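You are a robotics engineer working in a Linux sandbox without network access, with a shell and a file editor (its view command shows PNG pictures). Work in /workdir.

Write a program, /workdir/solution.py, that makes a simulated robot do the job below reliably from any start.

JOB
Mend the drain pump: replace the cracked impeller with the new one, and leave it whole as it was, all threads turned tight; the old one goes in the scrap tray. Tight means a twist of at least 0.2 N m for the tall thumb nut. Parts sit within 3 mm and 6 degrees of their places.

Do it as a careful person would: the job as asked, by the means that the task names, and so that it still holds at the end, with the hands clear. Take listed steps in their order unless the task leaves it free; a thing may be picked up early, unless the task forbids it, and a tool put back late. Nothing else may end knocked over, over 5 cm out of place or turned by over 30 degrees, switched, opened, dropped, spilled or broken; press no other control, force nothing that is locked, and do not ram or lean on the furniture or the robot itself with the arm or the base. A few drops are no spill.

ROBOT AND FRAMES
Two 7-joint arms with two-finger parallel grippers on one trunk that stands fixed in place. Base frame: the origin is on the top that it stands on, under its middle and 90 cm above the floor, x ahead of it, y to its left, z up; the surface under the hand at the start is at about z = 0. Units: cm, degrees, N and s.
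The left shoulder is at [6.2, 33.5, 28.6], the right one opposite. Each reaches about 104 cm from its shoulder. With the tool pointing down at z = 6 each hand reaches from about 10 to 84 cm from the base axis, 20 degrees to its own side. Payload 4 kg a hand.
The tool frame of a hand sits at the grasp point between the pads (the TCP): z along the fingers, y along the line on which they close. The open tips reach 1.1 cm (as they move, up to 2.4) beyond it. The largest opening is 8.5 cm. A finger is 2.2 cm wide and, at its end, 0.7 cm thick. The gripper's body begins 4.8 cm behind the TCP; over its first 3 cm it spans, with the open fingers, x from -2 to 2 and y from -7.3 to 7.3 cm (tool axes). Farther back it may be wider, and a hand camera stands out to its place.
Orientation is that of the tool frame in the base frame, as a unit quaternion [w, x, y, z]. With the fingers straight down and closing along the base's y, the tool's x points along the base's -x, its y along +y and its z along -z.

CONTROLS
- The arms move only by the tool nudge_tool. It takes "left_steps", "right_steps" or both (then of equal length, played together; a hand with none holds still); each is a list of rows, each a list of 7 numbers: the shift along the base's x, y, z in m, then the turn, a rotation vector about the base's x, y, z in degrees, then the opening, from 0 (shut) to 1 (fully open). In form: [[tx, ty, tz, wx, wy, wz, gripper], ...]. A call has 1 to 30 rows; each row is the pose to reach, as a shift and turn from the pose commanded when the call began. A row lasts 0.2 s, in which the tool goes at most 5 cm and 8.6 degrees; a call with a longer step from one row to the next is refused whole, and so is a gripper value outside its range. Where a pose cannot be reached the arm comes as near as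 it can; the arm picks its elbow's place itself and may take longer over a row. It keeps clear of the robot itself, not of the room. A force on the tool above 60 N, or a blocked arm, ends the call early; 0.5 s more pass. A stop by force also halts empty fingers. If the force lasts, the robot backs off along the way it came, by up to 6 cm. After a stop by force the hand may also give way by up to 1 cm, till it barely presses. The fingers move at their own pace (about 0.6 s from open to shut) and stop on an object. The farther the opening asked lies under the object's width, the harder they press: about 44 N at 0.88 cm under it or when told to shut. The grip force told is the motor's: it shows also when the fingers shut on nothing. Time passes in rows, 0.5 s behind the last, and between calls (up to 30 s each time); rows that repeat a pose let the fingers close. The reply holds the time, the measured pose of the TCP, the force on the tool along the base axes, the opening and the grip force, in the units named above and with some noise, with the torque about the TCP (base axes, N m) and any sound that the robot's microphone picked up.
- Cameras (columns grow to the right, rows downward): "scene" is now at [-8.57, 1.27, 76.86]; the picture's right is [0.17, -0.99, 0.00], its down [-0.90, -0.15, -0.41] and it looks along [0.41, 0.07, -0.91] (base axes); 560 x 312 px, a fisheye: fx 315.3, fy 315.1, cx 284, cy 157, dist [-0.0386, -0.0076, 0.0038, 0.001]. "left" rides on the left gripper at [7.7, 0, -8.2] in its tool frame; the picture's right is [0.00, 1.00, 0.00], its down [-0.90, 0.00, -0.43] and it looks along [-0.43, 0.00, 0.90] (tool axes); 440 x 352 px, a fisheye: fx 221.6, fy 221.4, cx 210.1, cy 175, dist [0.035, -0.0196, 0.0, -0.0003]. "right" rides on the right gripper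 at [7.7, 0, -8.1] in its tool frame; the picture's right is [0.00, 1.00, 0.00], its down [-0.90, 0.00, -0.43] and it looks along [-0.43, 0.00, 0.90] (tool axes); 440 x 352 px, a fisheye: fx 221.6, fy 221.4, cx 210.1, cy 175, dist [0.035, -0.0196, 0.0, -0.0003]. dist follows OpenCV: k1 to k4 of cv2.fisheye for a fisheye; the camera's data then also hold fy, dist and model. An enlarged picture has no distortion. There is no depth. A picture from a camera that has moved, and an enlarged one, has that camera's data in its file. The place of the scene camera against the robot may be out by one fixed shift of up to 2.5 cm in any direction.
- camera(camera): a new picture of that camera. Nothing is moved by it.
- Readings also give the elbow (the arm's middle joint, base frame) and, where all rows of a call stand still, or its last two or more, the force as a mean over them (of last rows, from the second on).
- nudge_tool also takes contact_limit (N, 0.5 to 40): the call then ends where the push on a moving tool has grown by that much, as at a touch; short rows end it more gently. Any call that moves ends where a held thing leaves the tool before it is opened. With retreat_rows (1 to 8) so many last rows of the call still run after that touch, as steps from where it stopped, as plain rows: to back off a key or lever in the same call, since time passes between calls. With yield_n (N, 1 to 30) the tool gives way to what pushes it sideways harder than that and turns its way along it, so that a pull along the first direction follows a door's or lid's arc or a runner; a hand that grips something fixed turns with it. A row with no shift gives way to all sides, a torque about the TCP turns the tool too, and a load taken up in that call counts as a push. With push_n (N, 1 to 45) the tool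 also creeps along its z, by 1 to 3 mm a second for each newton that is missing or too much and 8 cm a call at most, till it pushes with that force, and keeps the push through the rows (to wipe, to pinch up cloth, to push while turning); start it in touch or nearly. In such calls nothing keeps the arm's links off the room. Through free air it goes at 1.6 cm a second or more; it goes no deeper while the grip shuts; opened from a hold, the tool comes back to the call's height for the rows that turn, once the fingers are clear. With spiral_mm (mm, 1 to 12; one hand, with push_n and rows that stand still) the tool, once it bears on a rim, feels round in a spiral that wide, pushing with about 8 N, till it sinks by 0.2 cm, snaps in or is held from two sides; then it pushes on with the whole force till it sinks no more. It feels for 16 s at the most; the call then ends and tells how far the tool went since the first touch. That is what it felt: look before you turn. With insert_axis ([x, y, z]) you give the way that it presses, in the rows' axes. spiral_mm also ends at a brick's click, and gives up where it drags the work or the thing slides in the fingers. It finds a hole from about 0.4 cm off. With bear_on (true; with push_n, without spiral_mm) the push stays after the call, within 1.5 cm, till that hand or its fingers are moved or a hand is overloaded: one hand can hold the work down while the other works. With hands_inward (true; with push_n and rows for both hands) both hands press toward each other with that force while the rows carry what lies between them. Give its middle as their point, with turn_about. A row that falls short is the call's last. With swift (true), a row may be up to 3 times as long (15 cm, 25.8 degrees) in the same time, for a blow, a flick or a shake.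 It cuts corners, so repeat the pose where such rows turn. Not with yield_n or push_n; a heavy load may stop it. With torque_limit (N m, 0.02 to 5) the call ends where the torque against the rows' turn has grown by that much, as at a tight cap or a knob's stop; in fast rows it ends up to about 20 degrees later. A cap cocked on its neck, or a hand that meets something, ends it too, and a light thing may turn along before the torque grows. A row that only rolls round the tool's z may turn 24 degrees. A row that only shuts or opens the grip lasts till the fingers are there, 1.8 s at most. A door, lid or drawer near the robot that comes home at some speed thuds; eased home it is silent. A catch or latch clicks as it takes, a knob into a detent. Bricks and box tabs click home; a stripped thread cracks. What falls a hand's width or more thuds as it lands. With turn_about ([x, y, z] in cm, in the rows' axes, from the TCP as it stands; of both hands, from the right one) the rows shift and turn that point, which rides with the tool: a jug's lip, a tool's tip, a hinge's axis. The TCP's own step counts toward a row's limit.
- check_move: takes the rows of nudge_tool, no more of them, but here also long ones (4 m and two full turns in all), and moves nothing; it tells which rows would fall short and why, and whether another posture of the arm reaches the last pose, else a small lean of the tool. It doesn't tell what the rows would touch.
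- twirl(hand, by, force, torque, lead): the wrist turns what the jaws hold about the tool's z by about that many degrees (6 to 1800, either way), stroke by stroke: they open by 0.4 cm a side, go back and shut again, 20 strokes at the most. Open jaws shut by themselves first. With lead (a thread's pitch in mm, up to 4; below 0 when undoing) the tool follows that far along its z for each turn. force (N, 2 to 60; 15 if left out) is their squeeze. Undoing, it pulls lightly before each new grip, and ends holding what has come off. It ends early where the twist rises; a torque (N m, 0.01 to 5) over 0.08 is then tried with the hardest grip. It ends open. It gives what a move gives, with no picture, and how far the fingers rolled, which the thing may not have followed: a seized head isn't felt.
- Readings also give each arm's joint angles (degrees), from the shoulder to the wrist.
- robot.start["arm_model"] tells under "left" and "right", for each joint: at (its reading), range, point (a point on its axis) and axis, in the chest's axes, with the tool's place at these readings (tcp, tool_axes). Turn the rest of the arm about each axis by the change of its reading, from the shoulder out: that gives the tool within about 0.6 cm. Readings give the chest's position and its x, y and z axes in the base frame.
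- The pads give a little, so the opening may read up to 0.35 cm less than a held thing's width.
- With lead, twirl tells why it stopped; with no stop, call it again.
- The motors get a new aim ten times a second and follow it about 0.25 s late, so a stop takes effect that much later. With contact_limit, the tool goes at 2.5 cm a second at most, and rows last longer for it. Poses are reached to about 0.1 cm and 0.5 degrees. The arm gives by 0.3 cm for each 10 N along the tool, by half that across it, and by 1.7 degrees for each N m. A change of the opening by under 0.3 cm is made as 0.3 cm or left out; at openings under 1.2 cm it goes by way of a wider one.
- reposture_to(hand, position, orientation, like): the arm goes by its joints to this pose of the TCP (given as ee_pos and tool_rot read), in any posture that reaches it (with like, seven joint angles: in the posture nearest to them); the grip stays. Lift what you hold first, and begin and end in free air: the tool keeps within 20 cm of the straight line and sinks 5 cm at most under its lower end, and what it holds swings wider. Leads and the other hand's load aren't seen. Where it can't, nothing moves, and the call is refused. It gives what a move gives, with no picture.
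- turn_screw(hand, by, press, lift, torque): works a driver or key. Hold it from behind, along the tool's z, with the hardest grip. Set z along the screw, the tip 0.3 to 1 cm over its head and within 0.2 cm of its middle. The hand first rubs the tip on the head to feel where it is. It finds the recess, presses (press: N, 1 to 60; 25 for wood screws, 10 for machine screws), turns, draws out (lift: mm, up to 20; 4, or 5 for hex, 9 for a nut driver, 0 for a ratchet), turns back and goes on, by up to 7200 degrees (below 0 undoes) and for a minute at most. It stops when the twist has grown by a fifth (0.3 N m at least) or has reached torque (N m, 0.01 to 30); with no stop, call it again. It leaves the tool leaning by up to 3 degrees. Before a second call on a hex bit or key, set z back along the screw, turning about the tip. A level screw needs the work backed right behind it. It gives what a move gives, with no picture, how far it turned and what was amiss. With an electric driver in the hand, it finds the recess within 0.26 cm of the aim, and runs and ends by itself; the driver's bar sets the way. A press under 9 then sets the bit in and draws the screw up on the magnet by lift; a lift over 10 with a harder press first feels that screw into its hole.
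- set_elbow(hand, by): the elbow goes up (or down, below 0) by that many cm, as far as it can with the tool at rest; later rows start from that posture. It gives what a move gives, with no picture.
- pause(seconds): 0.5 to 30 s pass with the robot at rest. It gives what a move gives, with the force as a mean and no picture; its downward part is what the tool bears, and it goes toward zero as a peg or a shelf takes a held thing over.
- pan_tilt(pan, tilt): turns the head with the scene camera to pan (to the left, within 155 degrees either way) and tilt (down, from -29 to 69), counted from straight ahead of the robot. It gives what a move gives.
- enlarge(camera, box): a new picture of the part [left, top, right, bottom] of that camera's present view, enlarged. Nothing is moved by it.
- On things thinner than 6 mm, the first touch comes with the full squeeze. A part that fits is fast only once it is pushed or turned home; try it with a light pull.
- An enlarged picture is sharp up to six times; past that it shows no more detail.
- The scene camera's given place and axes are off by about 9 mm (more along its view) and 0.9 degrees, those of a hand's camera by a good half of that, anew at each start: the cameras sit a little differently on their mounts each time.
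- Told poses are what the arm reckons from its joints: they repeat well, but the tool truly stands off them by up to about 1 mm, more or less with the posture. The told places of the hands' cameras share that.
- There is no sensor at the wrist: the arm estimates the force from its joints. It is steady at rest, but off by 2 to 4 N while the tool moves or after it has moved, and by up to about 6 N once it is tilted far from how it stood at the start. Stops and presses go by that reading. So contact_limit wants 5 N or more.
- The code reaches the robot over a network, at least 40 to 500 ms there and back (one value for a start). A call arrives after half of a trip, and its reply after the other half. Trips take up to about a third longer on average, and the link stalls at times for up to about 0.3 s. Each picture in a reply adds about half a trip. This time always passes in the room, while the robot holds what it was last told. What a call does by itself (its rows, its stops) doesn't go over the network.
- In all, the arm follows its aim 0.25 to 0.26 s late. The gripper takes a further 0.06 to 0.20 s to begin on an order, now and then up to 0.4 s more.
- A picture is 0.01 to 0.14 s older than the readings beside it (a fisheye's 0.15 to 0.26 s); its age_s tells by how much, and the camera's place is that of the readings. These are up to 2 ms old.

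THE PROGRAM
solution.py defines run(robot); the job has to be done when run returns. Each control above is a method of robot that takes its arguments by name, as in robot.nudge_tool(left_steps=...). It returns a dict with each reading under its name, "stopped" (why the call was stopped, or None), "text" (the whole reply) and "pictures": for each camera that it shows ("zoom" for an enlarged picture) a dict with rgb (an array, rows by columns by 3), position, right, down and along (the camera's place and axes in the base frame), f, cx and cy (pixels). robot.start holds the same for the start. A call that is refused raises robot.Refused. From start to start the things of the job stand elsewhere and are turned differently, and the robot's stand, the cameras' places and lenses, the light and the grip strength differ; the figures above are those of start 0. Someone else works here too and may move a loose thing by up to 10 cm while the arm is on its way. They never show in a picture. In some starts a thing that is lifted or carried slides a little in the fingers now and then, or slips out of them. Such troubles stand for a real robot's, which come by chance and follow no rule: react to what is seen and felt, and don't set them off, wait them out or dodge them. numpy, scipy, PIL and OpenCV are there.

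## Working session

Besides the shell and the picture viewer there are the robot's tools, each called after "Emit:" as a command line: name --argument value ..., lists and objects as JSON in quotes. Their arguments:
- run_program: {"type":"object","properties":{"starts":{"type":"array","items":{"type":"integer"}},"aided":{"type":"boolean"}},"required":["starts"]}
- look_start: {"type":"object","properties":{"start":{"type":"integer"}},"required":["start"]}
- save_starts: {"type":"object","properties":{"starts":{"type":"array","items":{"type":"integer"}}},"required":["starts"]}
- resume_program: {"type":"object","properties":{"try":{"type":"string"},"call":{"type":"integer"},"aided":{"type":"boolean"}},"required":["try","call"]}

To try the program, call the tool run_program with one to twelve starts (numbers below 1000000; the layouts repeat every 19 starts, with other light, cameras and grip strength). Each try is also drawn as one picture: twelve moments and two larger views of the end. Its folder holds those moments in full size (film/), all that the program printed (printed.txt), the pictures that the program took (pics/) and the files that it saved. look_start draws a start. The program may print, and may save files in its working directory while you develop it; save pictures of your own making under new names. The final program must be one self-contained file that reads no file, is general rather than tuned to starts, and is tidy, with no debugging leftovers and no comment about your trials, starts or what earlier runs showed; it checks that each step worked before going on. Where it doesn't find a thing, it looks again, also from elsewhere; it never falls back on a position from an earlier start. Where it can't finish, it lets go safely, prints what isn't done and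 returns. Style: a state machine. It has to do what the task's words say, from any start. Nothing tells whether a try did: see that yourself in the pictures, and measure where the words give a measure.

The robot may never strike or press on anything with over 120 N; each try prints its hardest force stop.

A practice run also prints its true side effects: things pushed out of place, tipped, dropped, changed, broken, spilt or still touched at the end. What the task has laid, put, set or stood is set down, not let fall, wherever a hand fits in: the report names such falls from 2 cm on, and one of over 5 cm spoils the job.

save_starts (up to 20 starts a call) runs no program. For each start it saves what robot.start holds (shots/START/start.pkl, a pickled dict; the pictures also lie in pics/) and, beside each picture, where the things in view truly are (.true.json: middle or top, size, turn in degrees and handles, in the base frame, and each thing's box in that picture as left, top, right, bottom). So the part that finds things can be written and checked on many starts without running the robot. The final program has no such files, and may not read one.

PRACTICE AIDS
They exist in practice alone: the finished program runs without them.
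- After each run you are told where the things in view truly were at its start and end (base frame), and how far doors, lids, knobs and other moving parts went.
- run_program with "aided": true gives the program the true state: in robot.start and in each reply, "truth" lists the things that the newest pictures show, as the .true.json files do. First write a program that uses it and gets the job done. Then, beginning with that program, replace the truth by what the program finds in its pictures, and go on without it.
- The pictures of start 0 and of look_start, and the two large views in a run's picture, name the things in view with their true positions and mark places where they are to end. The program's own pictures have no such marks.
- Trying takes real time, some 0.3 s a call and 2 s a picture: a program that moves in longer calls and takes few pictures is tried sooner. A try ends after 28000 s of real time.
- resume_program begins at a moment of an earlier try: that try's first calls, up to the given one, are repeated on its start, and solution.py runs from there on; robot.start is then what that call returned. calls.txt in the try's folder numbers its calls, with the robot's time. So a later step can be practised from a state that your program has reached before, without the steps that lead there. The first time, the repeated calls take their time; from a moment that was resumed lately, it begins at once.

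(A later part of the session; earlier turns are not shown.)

```bash
cd /workdir; cat src/5_job.py
```

```text
# --------------------------------------------------------------------------------------------- job

PARK, SCRAP, SEAT = "set aside", "put in the scrap tray", "fitted"
LOOKOUTS = [tool_pose((x, y, 30), -10) for x, y in
            ((32, 2), (31, 18), (32, -16), (41, 6), (24, 10), (41, -14), (25, 23), (30, -30), (22, -6))]
IDLE_PLACE = np.array([33.0, 55.0, 37.0])   # with the left hand here, its upper arm stands upright
TWIRLS = 5                              # enough for a whole thread
ASIDE = (0, 0, 0.12, -0.12)             # where the tries of an insertion aim, along the line of sight
TIGHT = 0.3                             # N m
SURE = 0.55                             # share of an outline that has to be seen
TRIES = 16                              # goes at one task


class Repair:
    """The state machine. Each state is a method that returns the next one, or None at the end."""

    def __init__(self, robot):
        self.robot = robot
        self.arm = Arm(robot, "right")
        self.eye = Eye(robot, self.arm)
        self.bench = bench = Bench(self.arm)
        self.tasks = [(part, PARK) for part in (*bench.nuts, bench.housing, bench.cap)] + [(bench.old, SCRAP)]
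        self.tasks += [(part, SEAT) for part in (bench.new, bench.cap, bench.housing, *reversed(bench.nuts))]
        self.tries = Counter()          # goes at each task
        self.fitted = set()             # parts that were put on the pump and found to be home
        self.goal = None                # where the part goes now: PARK may come before the task's own goal
        self.hold = None                # the planned tool pose in the part's frame
        self.place = None               # the planned pose of the part at its goal
        self.misses = 0                 # failed insertions in the present hold
        self.reviewed = False           # everything has been looked at since the last descent

    def run(self):
        state = self.survey
        while state:
            try:
                state = state()
            except Slipped:
                state = self.recover
            except (Stuck, self.robot.Refused) as trouble:
                print(f"Stopping: {trouble}")
                state = None if state == self.give_up else self.give_up
        for part, goal in self.tasks:
            print(f"Not done: the {part.name} is not {goal}.")

    @property
    def part(self):
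        return self.tasks[0][0]

    def count_try(self):
        self.tries[self.tasks[0]] += 1
        if self.tries[self.tasks[0]] > TRIES:
            raise Stuck(f"too many tries with the {self.part.name}")

    # ---- moving

    def over(self, tool):
        """The tool pose, lifted so that the hand and its load pass over everything on the board."""
        points, load = hull(0.0), self.arm.load
        lowest = apply(tool, points)[:, 2].min()
        if load:
            rim = lattice([-load.radius, load.radius], [-load.radius, load.radius], [0, load.height])
            lowest = min(lowest, apply(tool @ load.offset, rim)[..., 2].min())
        return raised(tool, max(0, self.bench.top() + 1.2 - lowest))

    def travel(self, tool, opening=None):
        """Rise, then go to above a tool pose. A pose that is out of reach is noted as a snag."""
        start, end = self.over(self.arm.pose), self.over(tool)
        pace = 2.0 if self.arm.load else 4.0
        if start[2, 3] > self.arm.level + 0.3:
            self.arm.move(start, pace=pace)
        for _ in range(2):
            if self.arm.move(end, opening=opening, pace=pace):
                return True
        self.bench.snags.append(tool)
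        return False

    def descend(self, tool):
        """Line up over a tool pose, then go down to it unless something is in the way."""
        self.reviewed = False
        if norm((tool - self.arm.pose)[:2, 3]) > 0.15 or norm(turn_of(tool @ inv(self.arm.pose))) > 1:
            self.arm.move(raised(tool, self.arm.level - tool[2, 3]), pace=2.0)
        return self.arm.feel(tool)

    def go_to_lookout(self, lookout):
        if norm((lookout - self.arm.pose)[:3, 3]) > 1:
            self.travel(lookout, None if self.arm.load else FULL_OPENING)

    def let_go(self):
        self.arm.load = None
        self.part.ride(None)
        self.arm.jaws(self.part.grip.gape)

    def turn_nut(self, angle, until, **limits):
        """Twirl the nut on its stud, setting the hand back to its height now and then, until it stops so."""
        nut, arm = self.part, self.arm
        level = (self.bench.motor.pose @ nut.seat @ grasp(nut))[2, 3] + THREAD_LENGTH / 2
        for _ in range(TWIRLS):
            if abs(level - arm.level) > 0.15:
                arm.shift((level - arm.level) * UP, 1)
            if until in arm.twirl(angle, **limits):
                return True
        return False

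    # ---- looking

    def see(self, thing, reach=1.0, around=None):
        """Look where a thing should be, and correct its pose. False if it isn't there."""
        before, grain = thing.pose, grain_of(thing)
        view = self.eye.zoom(*(around or (thing.middle, thing.size + reach)))
        scene = self.bench.scene()
        if reach > 2 * grain:
            thing.pose = sweep(view, thing, scene, level_shifts(reach, grain), grain)[1]
        if fit(view, thing, scene, STANDING, pose(thing.middle), 2 * grain)[0] > SURE:
            return True
        thing.pose = before
        return False

    def see_pump(self, part, reach=1.0):
        """Look at the pump round the seat of a part."""
        place = apply(self.bench.motor.pose @ part.seat, UP)
        return self.see(self.bench.motor, reach, (place, 5.5 if part in self.bench.nuts else 8.0))

    def see_part(self, part, reach=1.0):
        """Look at a part, or at the pump if the part is on it."""
        return self.see_pump(part, reach) if part.carrier is self.bench.motor else self.see(part, reach)

    def see_seated(self, part):
        """Look for a part on its stud or shaft, home or not, and note how high it sits."""
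        part.mount(self.bench.motor)
        view = self.eye.zoom(part.middle + part.entry / 2 * UP, part.size + 1.5)
        scene, grain = self.bench.scene(), grain_of(part)
        part.pose = sweep(view, part, scene, np.outer(np.arange(0, part.entry, grain), UP), grain)[1]
        if fit(view, part, scene, THREADED, pose(part.middle), 2 * grain)[0] > SURE:
            return True
        part.ride(None)
        return False

    def see_load(self):
        """Measure how the part sits between the fingers. False if it can't be made out."""
        part = self.arm.load
        before, grain = part.offset, grain_of(part)
        view = self.eye.zoom(part.middle, part.size + 1.3)
        scene = self.bench.scene()

        def between_pads():
            return pose(apply(part.pose, part.grip.level * UP), turn_of(self.arm.pose))

        share = fit(view, part, scene, GRIPPED, between_pads(), grain)[0]
        options = [(share + 0.05 * (abs((part.offset - before)[0, 3]) < 0.15), part.offset)]
        for start in (before, part.offset):
            part.offset = start
            shifts = lattice(span(0.5, grain), 0, span(2.0, grain)).reshape(-1, 3) @ self.arm.pose[:3, :3].T
            part.pose = sweep(view, part, scene, shifts, grain)[1]
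            options.append((fit(view, part, scene, SLIDING, between_pads(), 3 * grain)[0], part.offset))
        share, found = max(options, key=lambda option: option[0])
        part.offset = found if share > SURE else before
        return share > SURE

    def hold_known(self):
        """Whether the part is seen between the fingers, or has been taken anew often enough to go by feel."""
        return self.see_load() or self.tries[self.tasks[0]] > 3

    def undisturbed(self):
        """Whether all things round the hand still stand where they were last seen."""
        if self.reviewed:
            return True
        view, scene = self.eye.whole(), self.bench.scene()
        for thing in self.bench.loose():
            before = thing.pose
            share, count = fit(view, thing, scene, STANDING, pose(thing.middle), 0.4)
            thing.pose = before
            if count > 40 and share < 0.3:
                return False
        return True

    def recognise(self, thing, spot, facing, slack):
        """Zoom in on a spot, and try there every way in which the thing can lie."""
        view = self.eye.zoom(spot, thing.size + 2.5)
        ray = spot - view.eye
        ground = [other for other in self.bench.scene() if other is not self.arm]
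        floor = max(0, view.eye[2] + ray[2] * cast(ground, view.eye, ray[None])[0][0])
        grain, guesses = grain_of(thing), []
        shifts = level_shifts(1.2 + 0.25 * thing.size, grain)
        for rest in thing.rests:
            middle = apply(rest, UP * thing.height / 2)
            place = view.eye + ray * (floor + middle[2] - view.eye[2]) / ray[2]
            repeats = thing.repeats if abs(rest[2, 2]) > 0.999 else 360
            for turn in span(repeats / 2, np.degrees(1.5 * grain / thing.size)):
                thing.pose = pose(place, (facing + turn) * UP) @ pose(-middle) @ rest
                guesses.append(sweep(view, thing, self.bench.scene(), shifts, grain))
        tried, fits = [], []
        for _, guess in sorted(guesses, key=lambda option: -option[0]):
            if len(tried) < 7 and all(norm(turn_of(guess @ inv(other))) > 14 for other in tried):
                tried.append(guess)
                thing.pose = guess
                share, count = fit(view, thing, self.bench.scene(), slack, pose(thing.middle), 2.5 * grain)
                fits.append(((share - 0.45) * count, share, thing.pose))
        _, share, thing.pose = max(fits, key=lambda option: option[0])
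        if share > SURE and off_colour(view, thing, self.bench.scene()) < 2.2:
            return True
        thing.pose = None
        return False

    def find(self, thing, last=None, slack=STANDING):
        """Search for a thing, from one lookout after another, beginning near its last pose."""
        motor = self.bench.motor
        near = None if last is None else last[:3, 3]
        reference = motor.pose if last is None else last
        facing = 0 if reference is None else np.degrees(np.arctan2(reference[1, 0], reference[0, 0]))
        start = self.arm.pose[:3, 3] if near is None else near
        if isinstance(thing, Part) and near is not None and norm((last - motor.pose @ thing.seat)[:2, 3]) < 2:
            self.go_to_lookout(self.over(rolled(motor.pose @ thing.seat @ grasp(thing), 100)))
            if self.see_pump(thing, 2.0) and self.see_seated(thing):
                return
        for lookout in sorted(LOOKOUTS, key=lambda tool: norm((tool[:3, 3] - start)[:2])):
            self.go_to_lookout(lookout)
            thing.carrier, thing.offset = None, None
            for spot in self.bench.likely_spots(self.eye.whole(), thing, near)[:3]:
                if self.recognise(thing, spot, facing, slack):
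                    return
        raise Stuck(f"can't find the {thing.name}")

    # ---- planning

    def places(self, part, goal, terrain):
        """Groups of poses that the part may take at its goal, the best group first."""
        turns = [spin(angle) for angle in range(0, 360, 20)]
        if goal == SEAT:
            seat = self.bench.motor.pose @ part.seat
            return [[seat] if part.repeats else [seat @ turn for turn in turns]]
        if goal == SCRAP:
            floor = raised(self.bench.tray.pose, TRAY_FLOOR)
            return [[floor @ turn @ rest for turn in turns] for rest in (part.rests[0], part.rests[-1])]
        rests = [rest for rest in part.rests if tilt_of(rest) < max(1, tilt_of(part.pose) - 60)]
        return [[pose(spot) @ turn @ rest for turn in turns]
                for rest in rests for spot in self.bench.free_spots(part, terrain)]

    def plan_hold(self, part, goal, terrain):
        """The easiest hold that takes the part from where it is to the goal, or None."""
        points, threading = hull(part.grip.gape), part in self.bench.nuts and goal == SEAT
        tilts = [0] if threading else span(30 if goal == SEAT else 180, 10)
        holds = []
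        for turn, tilt, depth in itertools.product(range(0, 360, 60 if part.repeats == 60 else 20),
                                                   tilts, (1.0, 0.6, 0.3)):
            hold = grasp(part, turn, tilt, depth)
            holds.append((terrain.strain(part.pose @ hold, points) + 4 * (1 - depth), hold))
        holds.sort(key=lambda option: option[0])
        for places in self.places(part, goal, terrain):
            least, best = np.inf, None
            for strain, hold in holds:
                if strain < least and not threading:
                    strain += terrain.easiest([place @ hold for place in places], points)[0]
                if strain < least:
                    least, best = strain, hold
            if best is not None:
                return best
        return None

    def plan_place(self, goal):
        """The easiest pose at the goal for the part as it is held, or None."""
        part = self.arm.load
        terrain, hold = Terrain(self.bench, part), inv(part.offset)
        if part in self.bench.nuts and goal == SEAT:
            tool = self.bench.motor.pose @ part.seat @ hold
            turn = spin(60 - attitude(tool)[0])
            return self.bench.motor.pose @ part.seat @ turn if norm(attitude(tool)[2]) < 8 else None
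        points = hull(part.grip.gape)
        for spare in (0.0,) if goal == SEAT else (0.0, 1.0, 5.0):
            for places in self.places(part, goal, terrain):
                strain, tool = terrain.easiest([raised(place @ hold, spare) for place in places], points)
                if strain < np.inf:
                    return raised(tool, -spare) @ part.offset
        return None

    # ---- states

    def survey(self):
        """Take the idle arm out of the way, and find the board and the pump."""
        idle = Arm(self.robot, "left")
        idle.shift((IDLE_PLACE[2] - idle.level) * UP, 6)
        idle.shift(IDLE_PLACE - idle.pose[:3, 3], 12)
        for lookout in LOOKOUTS:
            self.travel(lookout, FULL_OPENING)
            if self.bench.find_board(self.eye.whole()):
                self.find(self.bench.motor, slack=ROUGH)
                return self.calibrate
        raise Stuck("can't find the board")

    def calibrate(self):
        """Look at the pump from four sides, to learn how the camera sits on the hand."""
        motor, views, places = self.bench.motor, [], []
        above, grain = tool_pose(apply(motor.pose, 20 * UP), 0), grain_of(motor)
        for roll in (135, 45, -45, -135):
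            self.travel(rolled(above, roll))
            view = self.eye.zoom(apply(motor.pose, 7 * UP), 10)
            scene = self.bench.scene()
            motor.pose = sweep(view, motor, scene, level_shifts(3, grain), grain)[1]
            if fit(view, motor, scene, ROUGH, pose(motor.middle), 0.8)[0] < SURE:
                self.count_try()
                self.find(motor, motor.pose, ROUGH)
                return self.calibrate
            views.append(view)
            places.append(motor.pose[:3, 3])
        middle = np.r_[np.mean(places, axis=0)[:2], BOARD_TOP]
        motor.pose = pose(middle, turn_of(motor.pose))
        shift = np.mean([(middle - place) @ view.camera[:3, :3] for view, place in zip(views, places)], axis=0)
        self.eye.error = self.eye.error @ pose(shift)
        if self.eye.calibrate(views, motor, self.bench.scene()) < SURE:
            self.count_try()
            self.eye.error = np.eye(4)
            return self.calibrate
        return self.review

    def review(self):
        """Look at all that stands on the board, and search for what isn't where it was."""
        lost = {thing: None for thing in self.bench.loose() if thing.offset is None}
        for thing in sorted(set(self.bench.loose()) - set(lost), key=lambda thing: -thing.middle[1]):
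            self.go_to_lookout(min(LOOKOUTS[:3], key=lambda tool: norm(tool[:3, 3] - thing.middle)))
            if not self.see(thing):
                lost[thing], thing.offset = thing.pose, None
        for thing in sorted(lost, key=lambda thing: -thing.size):
            self.find(thing, lost[thing])
        self.reviewed = True
        return self.carry if self.arm.load else self.choose

    def choose(self):
        """Strike off the tasks that are done, and go on with the first one that isn't."""
        while self.tasks:
            part, goal = self.tasks[0]
            if goal == SEAT:
                done = part in self.fitted
            elif goal == SCRAP:
                done = self.bench.in_tray(part)
            else:
                done = part.middle[2] < 6 and norm((part.middle - self.bench.motor.middle)[:2]) > 10
            if not done:
                return self.approach
            self.tasks.pop(0)
        return self.inspect

    def approach(self):
        """Plan a hold on the part, go above it and see whether it is there."""
        self.count_try()
        part, self.goal = self.tasks[0]
        if part.carrier and self.goal == SEAT:
            self.goal = PARK
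        if part.carrier and part in self.bench.nuts:
            self.hold = inv(part.pose) @ rolled(part.pose @ grasp(part), 60)
        else:
            terrain = Terrain(self.bench, part)
            self.hold = self.plan_hold(part, self.goal, terrain)
            if self.hold is None:
                self.goal, self.hold = PARK, self.plan_hold(part, PARK, terrain)
            if self.hold is None:
                raise Stuck(f"no way to get at the {part.name}")
        before = part.middle
        if not self.travel(part.pose @ self.hold, part.grip.gape):
            return self.approach
        if not (self.see_part(part, 2.0) and self.undisturbed()):
            return self.review
        return self.grip if norm(part.middle - before) < 1.5 else self.approach

    def grip(self):
        """Go down round the part, make sure that it is still there, and shut the jaws on it."""
        part, arm, before = self.part, self.arm, self.part.middle
        if not (self.descend(part.pose @ self.hold) and self.see_part(part, 0.0)):
            self.bench.snags.append(part.pose @ self.hold)
            return self.review
        if norm(part.middle - before) > 0.5:
            return self.approach
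        arm.move(part.pose @ self.hold)
        if part.carrier and part in self.bench.nuts:
            return self.unscrew
        arm.jaws(part.grip.width - SQUEEZE)
        if abs(arm.width - part.grip.width) < 0.3:
            return self.lift
        self.bench.snags.append(arm.pose)
        return self.recover

    def unscrew(self):
        """Undo the nut until it comes off its thread."""
        nut, arm = self.part, self.arm
        off = self.turn_nut(-1200, "come off")
        if off:
            arm.shift(0.6 * UP)
        arm.unwind()
        if not off:
            return self.recover
        nut.ride(None)
        nut.pose = arm.pose @ inv(grasp(nut))
        return self.lift

    def lift(self):
        """Draw the part, which the jaws have centred, straight up: off its stud or shaft if it is on one."""
        part, arm = self.part, self.arm
        start = arm.pose
        part.ride(arm)
        part.offset = pose((0, -apply(part.offset, part.grip.level * UP)[1], 0)) @ part.offset
        arm.load, self.misses = part, 0
        if arm.feel(raised(start, part.entry + 0.5), force=20 if part is self.bench.cap else 9):
            return self.carry
        arm.feel(start)
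        return self.recover

    def carry(self):
        """Take the part to above its goal, and see that the goal and the hold are as thought."""
        part = self.part
        place = self.plan_place(self.goal)
        if place is None and self.goal == PARK:
            raise Stuck(f"no room for the {part.name}")
        if place is None or not self.travel(place @ inv(part.offset)):
            self.count_try()
            self.goal = PARK
            return self.carry
        if not self.hold_known() and self.goal == SEAT:
            self.goal = PARK
            return self.carry
        goal_there = (self.see_pump(part, 2.0) if self.goal == SEAT else
                      self.see(self.bench.tray, 2.0) if self.goal == SCRAP else True)
        if not (goal_there and self.undisturbed()):
            self.count_try()
            return self.review
        self.place = self.plan_place(self.goal)
        if self.place is None or norm((self.place - place)[:3, 3]) > 2.5:
            self.count_try()
            return self.carry
        return self.insert if self.goal == SEAT else self.set_down

    def set_down(self):
        """Lower the part until it touches, let go, and see that it stays."""
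        part, arm = self.part, self.arm
        tool = self.place @ inv(part.offset)
        if self.descend(raised(tool, 0.7)) and arm.feel(raised(tool, -0.5), pace=0.15):
            arm.feel(raised(tool, -6), pace=0.3)
        if arm.level > tool[2, 3] + 1.5:
            self.see_load()
            if part.pose[2, 3] > self.place[2, 3] + 1.5:
                self.count_try()
                self.bench.snags.append(tool)
                return self.review
        self.let_go()
        part.pose = self.place
        arm.move(self.over(arm.pose))
        return self.choose if self.see(part) else self.review

    def insert(self):
        """Line the part up just above its stud or shaft, and feel it down."""
        part, arm, motor = self.part, self.arm, self.bench.motor
        seat = inv(motor.pose) @ self.place

        def tool(height):
            return raised(motor.pose @ seat @ inv(part.offset), height) @ pose((ASIDE[self.misses], 0, 0))

        self.descend(tool(part.entry + 0.5))
        for _ in range(3):
            if not (self.hold_known() and self.see_pump(part, 0.0)):
                self.count_try()
                return self.carry
            off = norm((tool(part.entry + 0.5) - arm.pose)[:3, 3])
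            arm.move(tool(part.entry + 0.5), pace=0.5)
            if off < 0.25:
                break
        arm.feel(tool(-0.3), pace=0.15)
        short = arm.level - tool(0)[2, 3]
        if part in self.bench.nuts and 0.2 < short < 1.0:
            return self.screw
        if part is self.bench.cap and abs(short) < 0.4:
            return self.press
        if abs(short) < 0.25:
            return self.confirm
        self.count_try()
        arm.feel(tool(part.entry + 0.5), force=20)
        self.misses += 1
        if self.misses < len(ASIDE):
            return self.insert
        self.goal = PARK
        return self.carry

    def press(self):
        """Push the cap until it snaps home."""
        arm, pushed, level = self.arm, 0.0, self.arm.level
        while "snap" not in arm.reply["text"] and pushed < 1.5:
            arm.shift(-0.2 * UP, 1)
            pushed += 0.2
        snapped = "snap" in arm.reply["text"]
        arm.shift((pushed - (level - arm.level)) * UP)
        if snapped:
            return self.confirm
        self.count_try()
        return self.lift

    def screw(self):
        """Leave the nut on its stud, take it anew with the hand upright, run it down and try it once more."""
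        nut, arm, motor = self.part, self.arm, self.bench.motor
        self.let_go()
        nut.mount(motor)
        arm.move(rolled(raised(nut.pose, THREAD_LENGTH / 2) @ grasp(nut), 60))
        tight = self.turn_nut(1200, "twist", torque=TIGHT) and self.turn_nut(60, "twist", torque=TIGHT)
        arm.unwind()
        return self.confirm if tight else self.recover

    def confirm(self):
        """Let go of a part that has gone home, and see that it sits in its place."""
        part, motor = self.part, self.bench.motor
        self.let_go()
        part.mount(motor)
        self.arm.move(raised(self.arm.pose, 4.5))
        self.see_pump(part, 0.0)
        if self.see_seated(part) and norm((part.offset - part.seat)[:3, 3]) < 0.25:
            part.mount(motor)
            self.fitted.add(part)
            return self.choose
        return self.recover

    def recover(self):
        """The part has slipped out, or isn't as thought: take the hand away and search for it."""
        self.let_go()
        self.find(self.part, self.part.pose)
        return self.review

    def inspect(self):
        """Make sure that the cracked impeller still lies in the tray."""
        self.review()
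        if self.bench.in_tray(self.bench.old):
            return None
        self.tasks.append((self.bench.old, SCRAP))
        return self.choose

    def give_up(self):
        """Set down whatever is in the hand, and take the hand away."""
        arm = self.arm
        try:
            if arm.load:
                place = self.plan_place(PARK)
                if place is not None:
                    self.travel(place @ inv(arm.load.offset))
                arm.feel(raised(arm.pose, -arm.level), pace=0.3)
                self.let_go()
        except Slipped:
            arm.load = None
        arm.jaws(max(arm.opening, arm.width + 1))
        self.travel(raised(arm.pose, max(0, 25 - arm.level)))


def run(robot):
    Repair(robot).run()
```

```bash
cd /workdir; cat src/1_shapes.py src/2_sight.py
```

```text
"""Mend the drain pump with the right arm.

Every part has a small solid model. The model's outline is fitted to the hand camera's pictures,
which tells where a part is: on the board, on the pump or between the fingers. A state machine
(Repair) takes the parts one by one to their goals, and checks each step by sight, feel or sound.

Lengths are in cm and angles in degrees. A pose is a 4 x 4 matrix, in the base frame unless stated.
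"""
import itertools
from collections import Counter, namedtuple

import cv2
import numpy as np
from numpy.linalg import inv, norm
from scipy import ndimage
from scipy.spatial.transform import Rotation


# ---------------------------------------------------------------------------------------- geometry

def pose(place=(0, 0, 0), turn=(0, 0, 0)):
    matrix = np.eye(4)
    matrix[:3, :3] = cv2.Rodrigues(np.radians(np.array(turn, float)))[0]
    matrix[:3, 3] = place
    return matrix


def spin(angle):
    return pose(turn=(0, 0, angle))


def pitch(angle):
    return pose(turn=(0, angle, 0))


def raised(matrix, height):
    return pose((0, 0, height)) @ matrix


def apply(matrix, points):
    return np.asarray(points, float) @ matrix[:3, :3].T + matrix[:3, 3]


def turn_of(matrix):
    return Rotation.from_matrix(matrix[:3, :3]).as_rotvec(degrees=True)


def unit(vectors):
    return vectors / (norm(vectors, axis=-1, keepdims=True) + 1e-12)


def angle_between(a, b):
    return np.degrees(np.arctan2(norm(np.cross(a, b)), np.dot(a, b)))


def lattice(*axes):
    return np.stack(np.meshgrid(*axes, indexing="ij"), -1).astype(float)


def span(reach, step):
    count = int(round(reach / step))
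    return np.arange(-count, count + 1) * step


UP = np.array([0.0, 0.0, 1.0])
DOWN = pitch(180)


# ------------------------------------------------------------------------------------------ solids

WOOD, BLUE, BLACK, GREY, WHITE, SNOW, BRASS, ORANGE, RED, BROWN, TAN, STEEL, HOLE, VAGUE = range(14)
PALETTE = np.sqrt([(170, 135, 95), (80, 102, 132), (30, 30, 33), (160, 160, 158), (195, 193, 190),
                   (215, 213, 210), (150, 100, 35), (220, 112, 35), (160, 45, 38), (112, 72, 40),
                   (130, 85, 48), (150, 148, 145), (55, 52, 52), (60, 60, 62)])


def stretch(start, end, step):
    """Points along a straight edge, and its direction at each."""
    way = np.subtract(end, start)
    count = int(round(norm(way) / step))
    return start + np.outer((np.arange(count) + 0.5) / max(count, 1), way), np.tile(unit(way), (count, 1))


class Cone:
    """A cut cone round z, between two (radius, height) pairs."""

    def __init__(self, paint, low, high, at):
        self.paint, self.at = paint, at
        (self.r0, self.z0), (self.r1, self.z1) = low, high
        self.slope = (self.r1 - self.r0) / (self.z1 - self.z0)

    def hit(self, eye, rays):
        dx, dy, dz = rays.T
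        ends = (np.array([[self.z0], [self.z1]]) - eye[2]) / dz
        near, far = ends.min(0), ends.max(0)
        r, dr = self.r0 + self.slope * (eye[2] - self.z0), self.slope * dz
        a = dx * dx + dy * dy - dr * dr
        b = eye[0] * dx + eye[1] * dy - r * dr
        c = eye[0] ** 2 + eye[1] ** 2 - r * r
        depth = np.where((a * near + 2 * b) * near + c <= 0, near, (-b - np.sqrt(b * b - a * c)) / a)
        return np.where((depth >= near) & (depth <= far) & (depth > 0), depth, np.inf)

    def edges(self, eye, step):
        for r, z in ((self.r0, self.z0), (self.r1, self.z1)):
            a = np.linspace(0, 2 * np.pi, max(12, int(2 * np.pi * r / step)), endpoint=False)
            yield np.c_[r * np.cos(a), r * np.sin(a), 0 * a + z], np.c_[-np.sin(a), np.cos(a), 0 * a]
        cosine = (self.r0 + self.slope * (eye[2] - self.z0)) / (np.hypot(*eye[:2]) + 1e-9)
        if abs(cosine) < 1:
            for a in np.arctan2(eye[1], eye[0]) + np.arccos(cosine) * np.array([1, -1]):
                yield stretch([self.r0 * np.cos(a), self.r0 * np.sin(a), self.z0],
                              [self.r1 * np.cos(a), self.r1 * np.sin(a), self.z1], step)


class Block:
    def __init__(self, paint, low, high, at=np.eye(4)):
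        self.paint, self.at = paint, at
        self.corners = np.sort(np.array([low, high], float), axis=0)

    def hit(self, eye, rays):
        ends = (self.corners - eye)[:, None] / rays
        near, far = ends.min(0).max(1), ends.max(0).min(1)
        return np.where((near <= far) & (near > 0), near, np.inf)

    def edges(self, eye, step):
        for pick in np.ndindex(2, 2, 1 if self.corners[0, 2] == self.corners[1, 2] else 2):
            start = self.corners[pick, [0, 1, 2]]
            for axis in np.flatnonzero(np.array(pick) == 0):
                end = start.copy()
                end[axis] = self.corners[1, axis]
                yield stretch(start, end, step)


def lathe(paint, profile, at=np.eye(4)):
    return [Cone(paint, low, high, at) for low, high in zip(profile, profile[1:]) if high[1] > low[1]]


def disc(paint, radius, height, at=np.eye(4)):
    return lathe(paint, [(radius, height - 0.005), (radius, height + 0.005)], at)


def cast(scene, eye, rays):
    """Depth, in ray lengths, and paint of what each ray from the eye meets first."""
    depth, paint = np.full(len(rays), np.inf), np.full(len(rays), WOOD)
    ways = unit(rays)
    with np.errstate(all="ignore"):
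        for thing in scene:
            towards = thing.middle - eye
            near = np.flatnonzero(towards @ towards - (ways @ towards) ** 2 < thing.size ** 2)
            for solid in thing.solids if len(near) else ():
                back = inv(thing.pose @ solid.at)
                reach = solid.hit(apply(back, eye), rays[near] @ back[:3, :3].T)
                first = reach < depth[near]
                depth[near[first]], paint[near[first]] = reach[first], solid.paint
    return depth, paint


# ------------------------------------------------------------------------------------------ things

class Thing:
    """A solid model with its origin under its middle. It stands by itself or rides on a carrier."""

    def __init__(self, name, solids, radius, height, paints=(), repeats=360):
        self.name, self.solids, self.radius, self.height = name, solids, radius, height
        self.paints = paints            # the colours that give it away from afar
        self.repeats = repeats          # it looks the same after this turn; 0 if it is round
        self.size = np.hypot(radius, height / 2) + 0.1
        self.rests = [np.eye(4)]        # the ways in which it can lie on a level top
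        self.carrier, self.offset = None, None

    @property
    def pose(self):
        return self.offset if self.carrier is None else self.carrier.pose @ self.offset

    @pose.setter
    def pose(self, matrix):
        self.offset = matrix if self.carrier is None else inv(self.carrier.pose) @ matrix

    @property
    def middle(self):
        return apply(self.pose, UP * self.height / 2)

    def ride(self, carrier):
        """Stay in place, and from now on move with the carrier (None: with nothing)."""
        place = self.pose
        self.carrier = carrier
        self.pose = place


Grip = namedtuple("Grip", "width gape level past")


class Part(Thing):
    """A thing to be handled.

    grip: its width between the pads, the opening to come at it with, the height on its axis that
    the pads aim at, and how far the finger tips go past that point.
    seat: its pose in the motor's frame. entry: how far above the seat it meets its stud or shaft.
    """

    def __init__(self, *model, grip, seat, entry):
        super().__init__(*model)
        self.grip, self.seat, self.entry = grip, seat, entry

    def mount(self, motor):
        self.carrier, self.offset = motor, self.seat

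    def tipping(self, *attitudes):
        """Add the ways in which the part lies when it has tipped over."""
        points = np.vstack([apply(solid.at, edge) for solid in self.solids for edge, _ in solid.edges(UP, 0.2)])
        self.rests += [raised(turn, -apply(turn, points)[:, 2].min()) for turn in attitudes]
        return self


STUDS = [spin(angle) @ pose((5.4, 0, 0)) for angle in (0, 115, -115)]
THREAD_PITCH = 1.0                      # mm
THREAD_LENGTH = 0.6
BOARD_TOP = 0.9
TRAY_FLOOR = 0.4


def make_motor():
    solids = [Block(VAGUE, (-6, -7.7, 0), (6, 7.7, 0.6)), Block(VAGUE, (-3.5, -4.5, 0), (3.5, 4.5, 5.8))]
    solids += lathe(BLACK, [(6.6, 5.9), (6.6, 6.15)]) + disc(RED, 3.23, 6.21) + disc(BLACK, 2.95, 6.22)
    solids += lathe(BRASS, [(0.79, 6.2), (0.79, 6.37)]) + lathe(HOLE, [(0.39, 6.37), (0.39, 8.88)])
    solids += lathe(STEEL, [(0.39, 8.88), (0.33, 8.98)])
    for stud in STUDS:
        solids += lathe(STEEL, [(0.3, 6.2), (0.3, 8.08), (0.22, 8.17)], stud)
    return Thing("pump", solids, 9.8, 9.0, [BLACK])


def make_tray():
    solids = [Block(RED, (-4.7, -5.7, 0.1), (4.7, 5.7, TRAY_FLOOR))]
    for side in (1, -1):
        solids += [Block(RED, (4.6 * side, -5.3, 0.1), (5.02 * side, 5.3, 2.75)),
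                   Block(RED, (-4.3, 5.6 * side, 0.1), (4.3, 6 * side, 2.75))]
        solids += [Block(VAGUE, (4.2 * side, 5.2 * end, 0), (5.1 * side, 6.1 * end, 2.8)) for end in (1, -1)]
    return Thing("scrap tray", solids, 7.8, 2.8, [RED], 180)


def make_nut(number):
    solids = lathe(BRASS, [(0.88, 0), (0.88, 0.47), (0.63, 0.47), (0.63, 3.26)]) + disc(HOLE, 0.38, 0)
    solids += lathe(BLACK, [(1.28, 3.26), (1.28, 4.39), (1.15, 4.6)])
    return Part(f"thumb nut {number + 1}", solids, 1.3, 4.6, [BLACK, BRASS], 0,
                grip=Grip(2.45, 3.5, 3.95, 1.15), seat=raised(STUDS[number], 6.7), entry=1.5
                ).tipping(pitch(83), pitch(180))


def make_housing():
    solids = lathe(GREY, [(3.3, 0), (3.3, 3.28), (1.51, 3.28), (1.51, 5.57), (1.58, 5.97), (1.51, 6.6)])
    solids += lathe(GREY, [(1.01, 2.5), (1.01, 6.18)], pose((0, 0, 1.71), (0, -90, 0)))
    solids += disc(HOLE, 1.19, 6.6)
    for stud in STUDS:
        solids += [Block(GREY, (-3, -0.79, 0.09), (-0.5, 0.79, 0.49), stud)]
        solids += lathe(GREY, [(0.96, 0.09), (0.96, 0.5)], stud) + disc(HOLE, 0.37, 0.5, stud)
    return Part("housing", solids, 6.4, 6.6, [GREY], 360,
                grip=Grip(2.99, 4.6, 5.6, 1.35), seat=pose(6.2 * UP), entry=2.0
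                ).tipping(pitch(101) @ spin(57.5), pitch(101) @ spin(-57.5))


def make_cap():
    solids = lathe(ORANGE, [(0.81, 0.08), (0.81, 1.39), (0.66, 1.5)]) + disc(HOLE, 0.4, 0.08)
    return Part("shaft cap", solids, 0.85, 1.5, [ORANGE], 0,
                grip=Grip(1.59, 3.2, 0.85, 0.6), seat=pose(8.2 * UP), entry=0.8
                ).tipping(pitch(90), pitch(180))


def make_impeller(name, paint, lit):
    solids = lathe(paint, [(2.41, 0.12), (2.41, 0.28), (0.8, 0.28), (0.8, 1.8)])
    solids += disc(HOLE, 0.44, 1.8) + disc(HOLE, 0.44, 0.12)
    for angle in (0, 60, 120):
        solids += [Block(paint, (-0.14, -2.34, 0.2), (0.14, 2.34, 1.67), spin(angle)),
                   Block(lit, (-0.14, -2.34, 1.71), (0.14, 2.34, 1.71), spin(angle))]
    return Part(name, solids, 2.45, 1.8, [paint], 60,
                grip=Grip(4.67, 6.2, 1.05, 0.65), seat=pose(6.4 * UP), entry=2.6
                ).tipping(pitch(55), pitch(180))


# ------------------------------------------------------------------------------------------- sight

Edges = namedtuple("Edges", "points along out change")

# How freely a fit may shift and turn a thing along and about the axes of a frame.
STANDING = (0.5, 0.5, 0, 0, 0, 5)
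ROUGH = (1, 1, 1, 0, 0, 5)
THREADED = (0.05, 0.05, 0.5, 0, 0, 2)
GRIPPED = (0.1, 0.1, 0, 0, 0, 5)
SLIDING = (0.2, 0.1, 1, 0.5, 4, 10)
CAMERA_PLAY = (0.6, 0.6, 0.6, 0.6, 0.6, 0.6)


def camera_pose(picture):
    axes = np.c_[picture["right"], picture["down"], picture["along"]]
    return pose(picture["position"], turn_of(axes))


class View:
    """A picture, and the pose of the camera that took it."""

    def __init__(self, picture, camera):
        self.picture, self.camera = picture, camera
        self.image = cv2.GaussianBlur(np.sqrt(picture["rgb"].astype(np.float32)), (0, 0), 0.8)

    @property
    def eye(self):
        return self.camera[:3, 3]

    def project(self, points):
        lens, seen = self.picture, apply(inv(self.camera), points)
        if lens.get("model") == "fisheye":
            aside = np.hypot(seen[..., 0], seen[..., 1]) + 1e-9
            angle = np.arctan2(aside, seen[..., 2])
            scale = angle * np.polyval([*lens["dist"][::-1], 1], angle * angle) / aside
        else:
            scale = 1 / np.maximum(seen[..., 2], 1e-3)
        focal, centre = [lens["f"], lens.get("fy", lens["f"])], [lens["cx"], lens["cy"]]
        return seen[..., :2] * scale[..., None] * focal + centre

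    def shows(self, points):
        pixels = self.project(points)
        inside = (pixels > 4).all(-1) & (pixels < np.subtract(self.image.shape[1::-1], 5)).all(-1)
        return inside & (unit(points - self.eye) @ self.camera[:3, 2] > 0.5)

    def colours(self, points):
        """Colours at a two-dimensional array of points."""
        pixels = self.project(points).astype(np.float32)
        return cv2.remap(self.image, pixels, None, cv2.INTER_LINEAR, borderMode=cv2.BORDER_REPLICATE)

    def pixel_size(self, point):
        return norm(point - self.eye) / self.picture["f"]


def outline(view, thing, scene):
    """The visible edges of a thing and its riders, with the change of colour expected across them."""
    step = max(0.08, thing.radius / 30)
    found = []
    for member in [thing] + [other for other in scene if other.carrier is thing]:
        for solid in member.solids:
            frame = member.pose @ solid.at
            for points, along in solid.edges(apply(inv(frame), view.eye), step):
                found.append((apply(frame, points), along @ frame[:3, :3].T, np.full(len(points), solid.paint)))
    points, along, own = map(np.concatenate, zip(*found))
    rays = points - view.eye
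    side = unit(np.cross(along, rays))
    depth, paint = cast(scene, view.eye, np.vstack([rays + 0.02 * side, rays - 0.02 * side]))
    behind, paint = (depth.reshape(2, -1) - 1) * norm(rays, axis=1), paint.reshape(2, -1)
    inner = (paint == own) & (abs(behind) < 1.5) & (behind[::-1] > -0.05)
    keep = inner.any(0) & (paint[0] != paint[1]) & (paint != VAGUE).all(0) & view.shows(points)
    out = np.where(inner[0, :, None], -side, side)
    change = unit(PALETTE[np.where(inner[0], paint[1], paint[0])] - PALETTE[own])
    return Edges(points[keep], along[keep], out[keep], change[keep])


def measure(view, edges, reach):
    """How far outward the picture shows each edge point, and how clearly (0 to 1)."""
    pixel = view.pixel_size(edges.points.mean(0))
    step = max(reach / 12, 0.7 * pixel)
    offsets = span(reach + 3 * step, step)
    across = edges.points[:, None] + offsets[:, None] * edges.out[:, None]
    aside = max(step, 1.5 * pixel) * edges.along[:, None]
    profile = np.mean([view.colours(across + k * aside) for k in (-1, 0, 1)], axis=0)
    slope = np.einsum("nsc,nc->ns", profile[:, 2:] - profile[:, :-2], edges.change)
    before, at, after, offsets = slope[:, :-2], slope[:, 1:-1], slope[:, 2:], offsets[2:-2]
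    peaks = np.where((at >= before) & (at >= after), np.maximum(at, 0), 0)
    best = np.arange(len(at)), (peaks * np.exp(-(offsets / reach) ** 2)).argmax(1)
    bend = np.minimum(before[best] - 2 * at[best] + after[best], -1e-6)
    between = np.clip(0.5 * (before[best] - after[best]) / bend, -1, 1)
    return offsets[best[1]] + between * step, np.clip((peaks[best] - 0.2) / 0.6, 0, 1)


def leverage(edges, frame):
    """How far each edge point moves outward per shift along, and turn about, the axes of a frame."""
    axes = frame[:3, :3]
    return np.c_[edges.out @ axes, np.radians(np.cross(edges.points - frame[:3, 3], edges.out)) @ axes]


def solve(levers, offsets, weights, slack, so_far, reach):
    """The motion that best explains the offsets, ignoring outliers and held back by the slack."""
    stiffness = np.maximum(slack, 1e-4) ** -2.0
    motion = np.zeros(len(slack))
    for _ in range(6):
        trust = weights / (1 + (3 * (offsets - levers @ motion) / reach) ** 2) / 0.06 ** 2
        motion = np.linalg.solve((levers.T * trust) @ levers + np.diag(stiffness),
                                 (levers.T * trust) @ offsets - stiffness * so_far)
    return motion


def fit(view, thing, scene, slack, frame, reach):
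    """Move a thing until its outline lies on the picture's edges.

    Returns the share of the outline that the picture bears out, and the outline's number of points.
    """
    finest = max(0.07, 1.5 * view.pixel_size(thing.middle), 0.0035 * norm(thing.middle - view.eye))
    so_far = np.zeros(6)
    for reach in np.geomspace(max(reach, finest), finest, 4):
        edges = outline(view, thing, scene)
        if len(edges.points) < 12:
            return 0.0, 0
        offsets, weights = measure(view, edges, reach)
        levers = leverage(edges, frame)
        motion = solve(levers, offsets, weights, slack, so_far, reach)
        moved = frame @ pose(motion[:3], motion[3:])
        thing.pose, frame, so_far = moved @ inv(frame) @ thing.pose, moved, so_far + motion
    return np.mean(weights * (abs(offsets - levers @ motion) < 0.75 * finest)), len(offsets)


def sweep(view, thing, scene, shifts, grain):
    """Try the thing's outline at many shifts. Returns the best score, and the pose that has it."""
    edges = outline(view, thing, scene)
    if len(edges.points) < 12:
        return -np.inf, thing.pose
    some = slice(None, None, 1 + len(edges.points) // 160)
    places, across = edges.points[some] + shifts[:, None], grain * edges.out[some]
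    contrast = np.einsum("snc,nc->sn", view.colours(places + across) - view.colours(places - across),
                         edges.change[some])
    scores = (np.clip(contrast, -1, 2.5).mean(1) - 0.8) * len(edges.points)
    return scores.max(), pose(shifts[scores.argmax()]) @ thing.pose


def grain_of(thing):
    return 0.12 + 0.035 * thing.radius


def level_shifts(reach, step):
    return lattice(span(reach, step), span(reach, step), 0).reshape(-1, 3)


def unlike(colours, paint, darkest=0.72):
    """How far colours are from a paint, allowing for shade."""
    light = (colours * paint).sum(-1, keepdims=True) / (paint * paint).sum(-1, keepdims=True)
    return norm(colours - np.clip(light, darkest, 1.15) * paint, axis=-1)


def off_colour(view, thing, scene):
    """How far the picture's colour, where the thing should show its main paint, is from that paint."""
    across = span(thing.size, thing.size / 10)
    points = thing.middle + lattice(across, across, 0).reshape(-1, 3) @ view.camera[:3, :3].T
    depth, paint = cast(scene, view.eye, points - view.eye)
    own = (paint == thing.paints[0]) & (cast([thing], view.eye, points - view.eye)[0] <= depth) & view.shows(points)
    if not own.any():
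        return 0.0
    return unlike(np.median(view.colours(points[own][None])[0], axis=0), PALETTE[thing.paints[0]], 0.55)


class Eye:
    """The camera of a hand."""

    def __init__(self, robot, arm):
        self.robot, self.arm = robot, arm
        self.lens = robot.start["pictures"][arm.side]
        self.mount = inv(arm.pose) @ camera_pose(self.lens)
        self.error = np.eye(4)          # the camera's true pose in the frame of its told one

    def view(self, reply):
        picture = next(iter(reply["pictures"].values()))
        self.arm.pose = camera_pose(picture) @ inv(self.mount)
        return View(picture, camera_pose(picture) @ self.error)

    def whole(self):
        return self.view(self.robot.camera(camera=self.arm.side))

    def zoom(self, point, radius):
        wide = View(self.lens, self.arm.pose @ self.mount @ self.error)
        frame = np.array(wide.image.shape[1::-1])
        half = int(np.clip(radius / wide.pixel_size(point), frame[0] / 12, 140))
        middle = np.clip(wide.project(point), half, frame - half)
        box = [int(corner) for corner in (*(middle - half), *(middle + half))]
        return self.view(self.robot.enlarge(camera=self.arm.side, box=box))

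    def calibrate(self, views, thing, scene):
        """Find the camera's error from views of one thing, taken with the wrist rolled to all sides."""
        slack, so_far = np.r_[STANDING, CAMERA_PLAY], np.zeros(12)
        for reach in (0.6, 0.4, 0.25, 0.15, 0.08, 0.08):
            found = []
            for view in views:
                self.arm.pose = camera_pose(view.picture) @ inv(self.mount)
                view.camera = camera_pose(view.picture) @ self.error
                edges = outline(view, thing, scene)
                levers = np.c_[leverage(edges, thing.pose), -leverage(edges, view.camera)]
                found.append((levers, *measure(view, edges, reach)))
            levers, offsets, weights = map(np.concatenate, zip(*found))
            motion = solve(levers, offsets, weights, slack, so_far, reach)
            thing.pose = thing.pose @ pose(motion[:3], motion[3:6])
            self.error, so_far = self.error @ pose(motion[6:9], motion[9:]), so_far + motion
        return np.mean(weights * (abs(offsets - levers @ motion) < 0.08))
```

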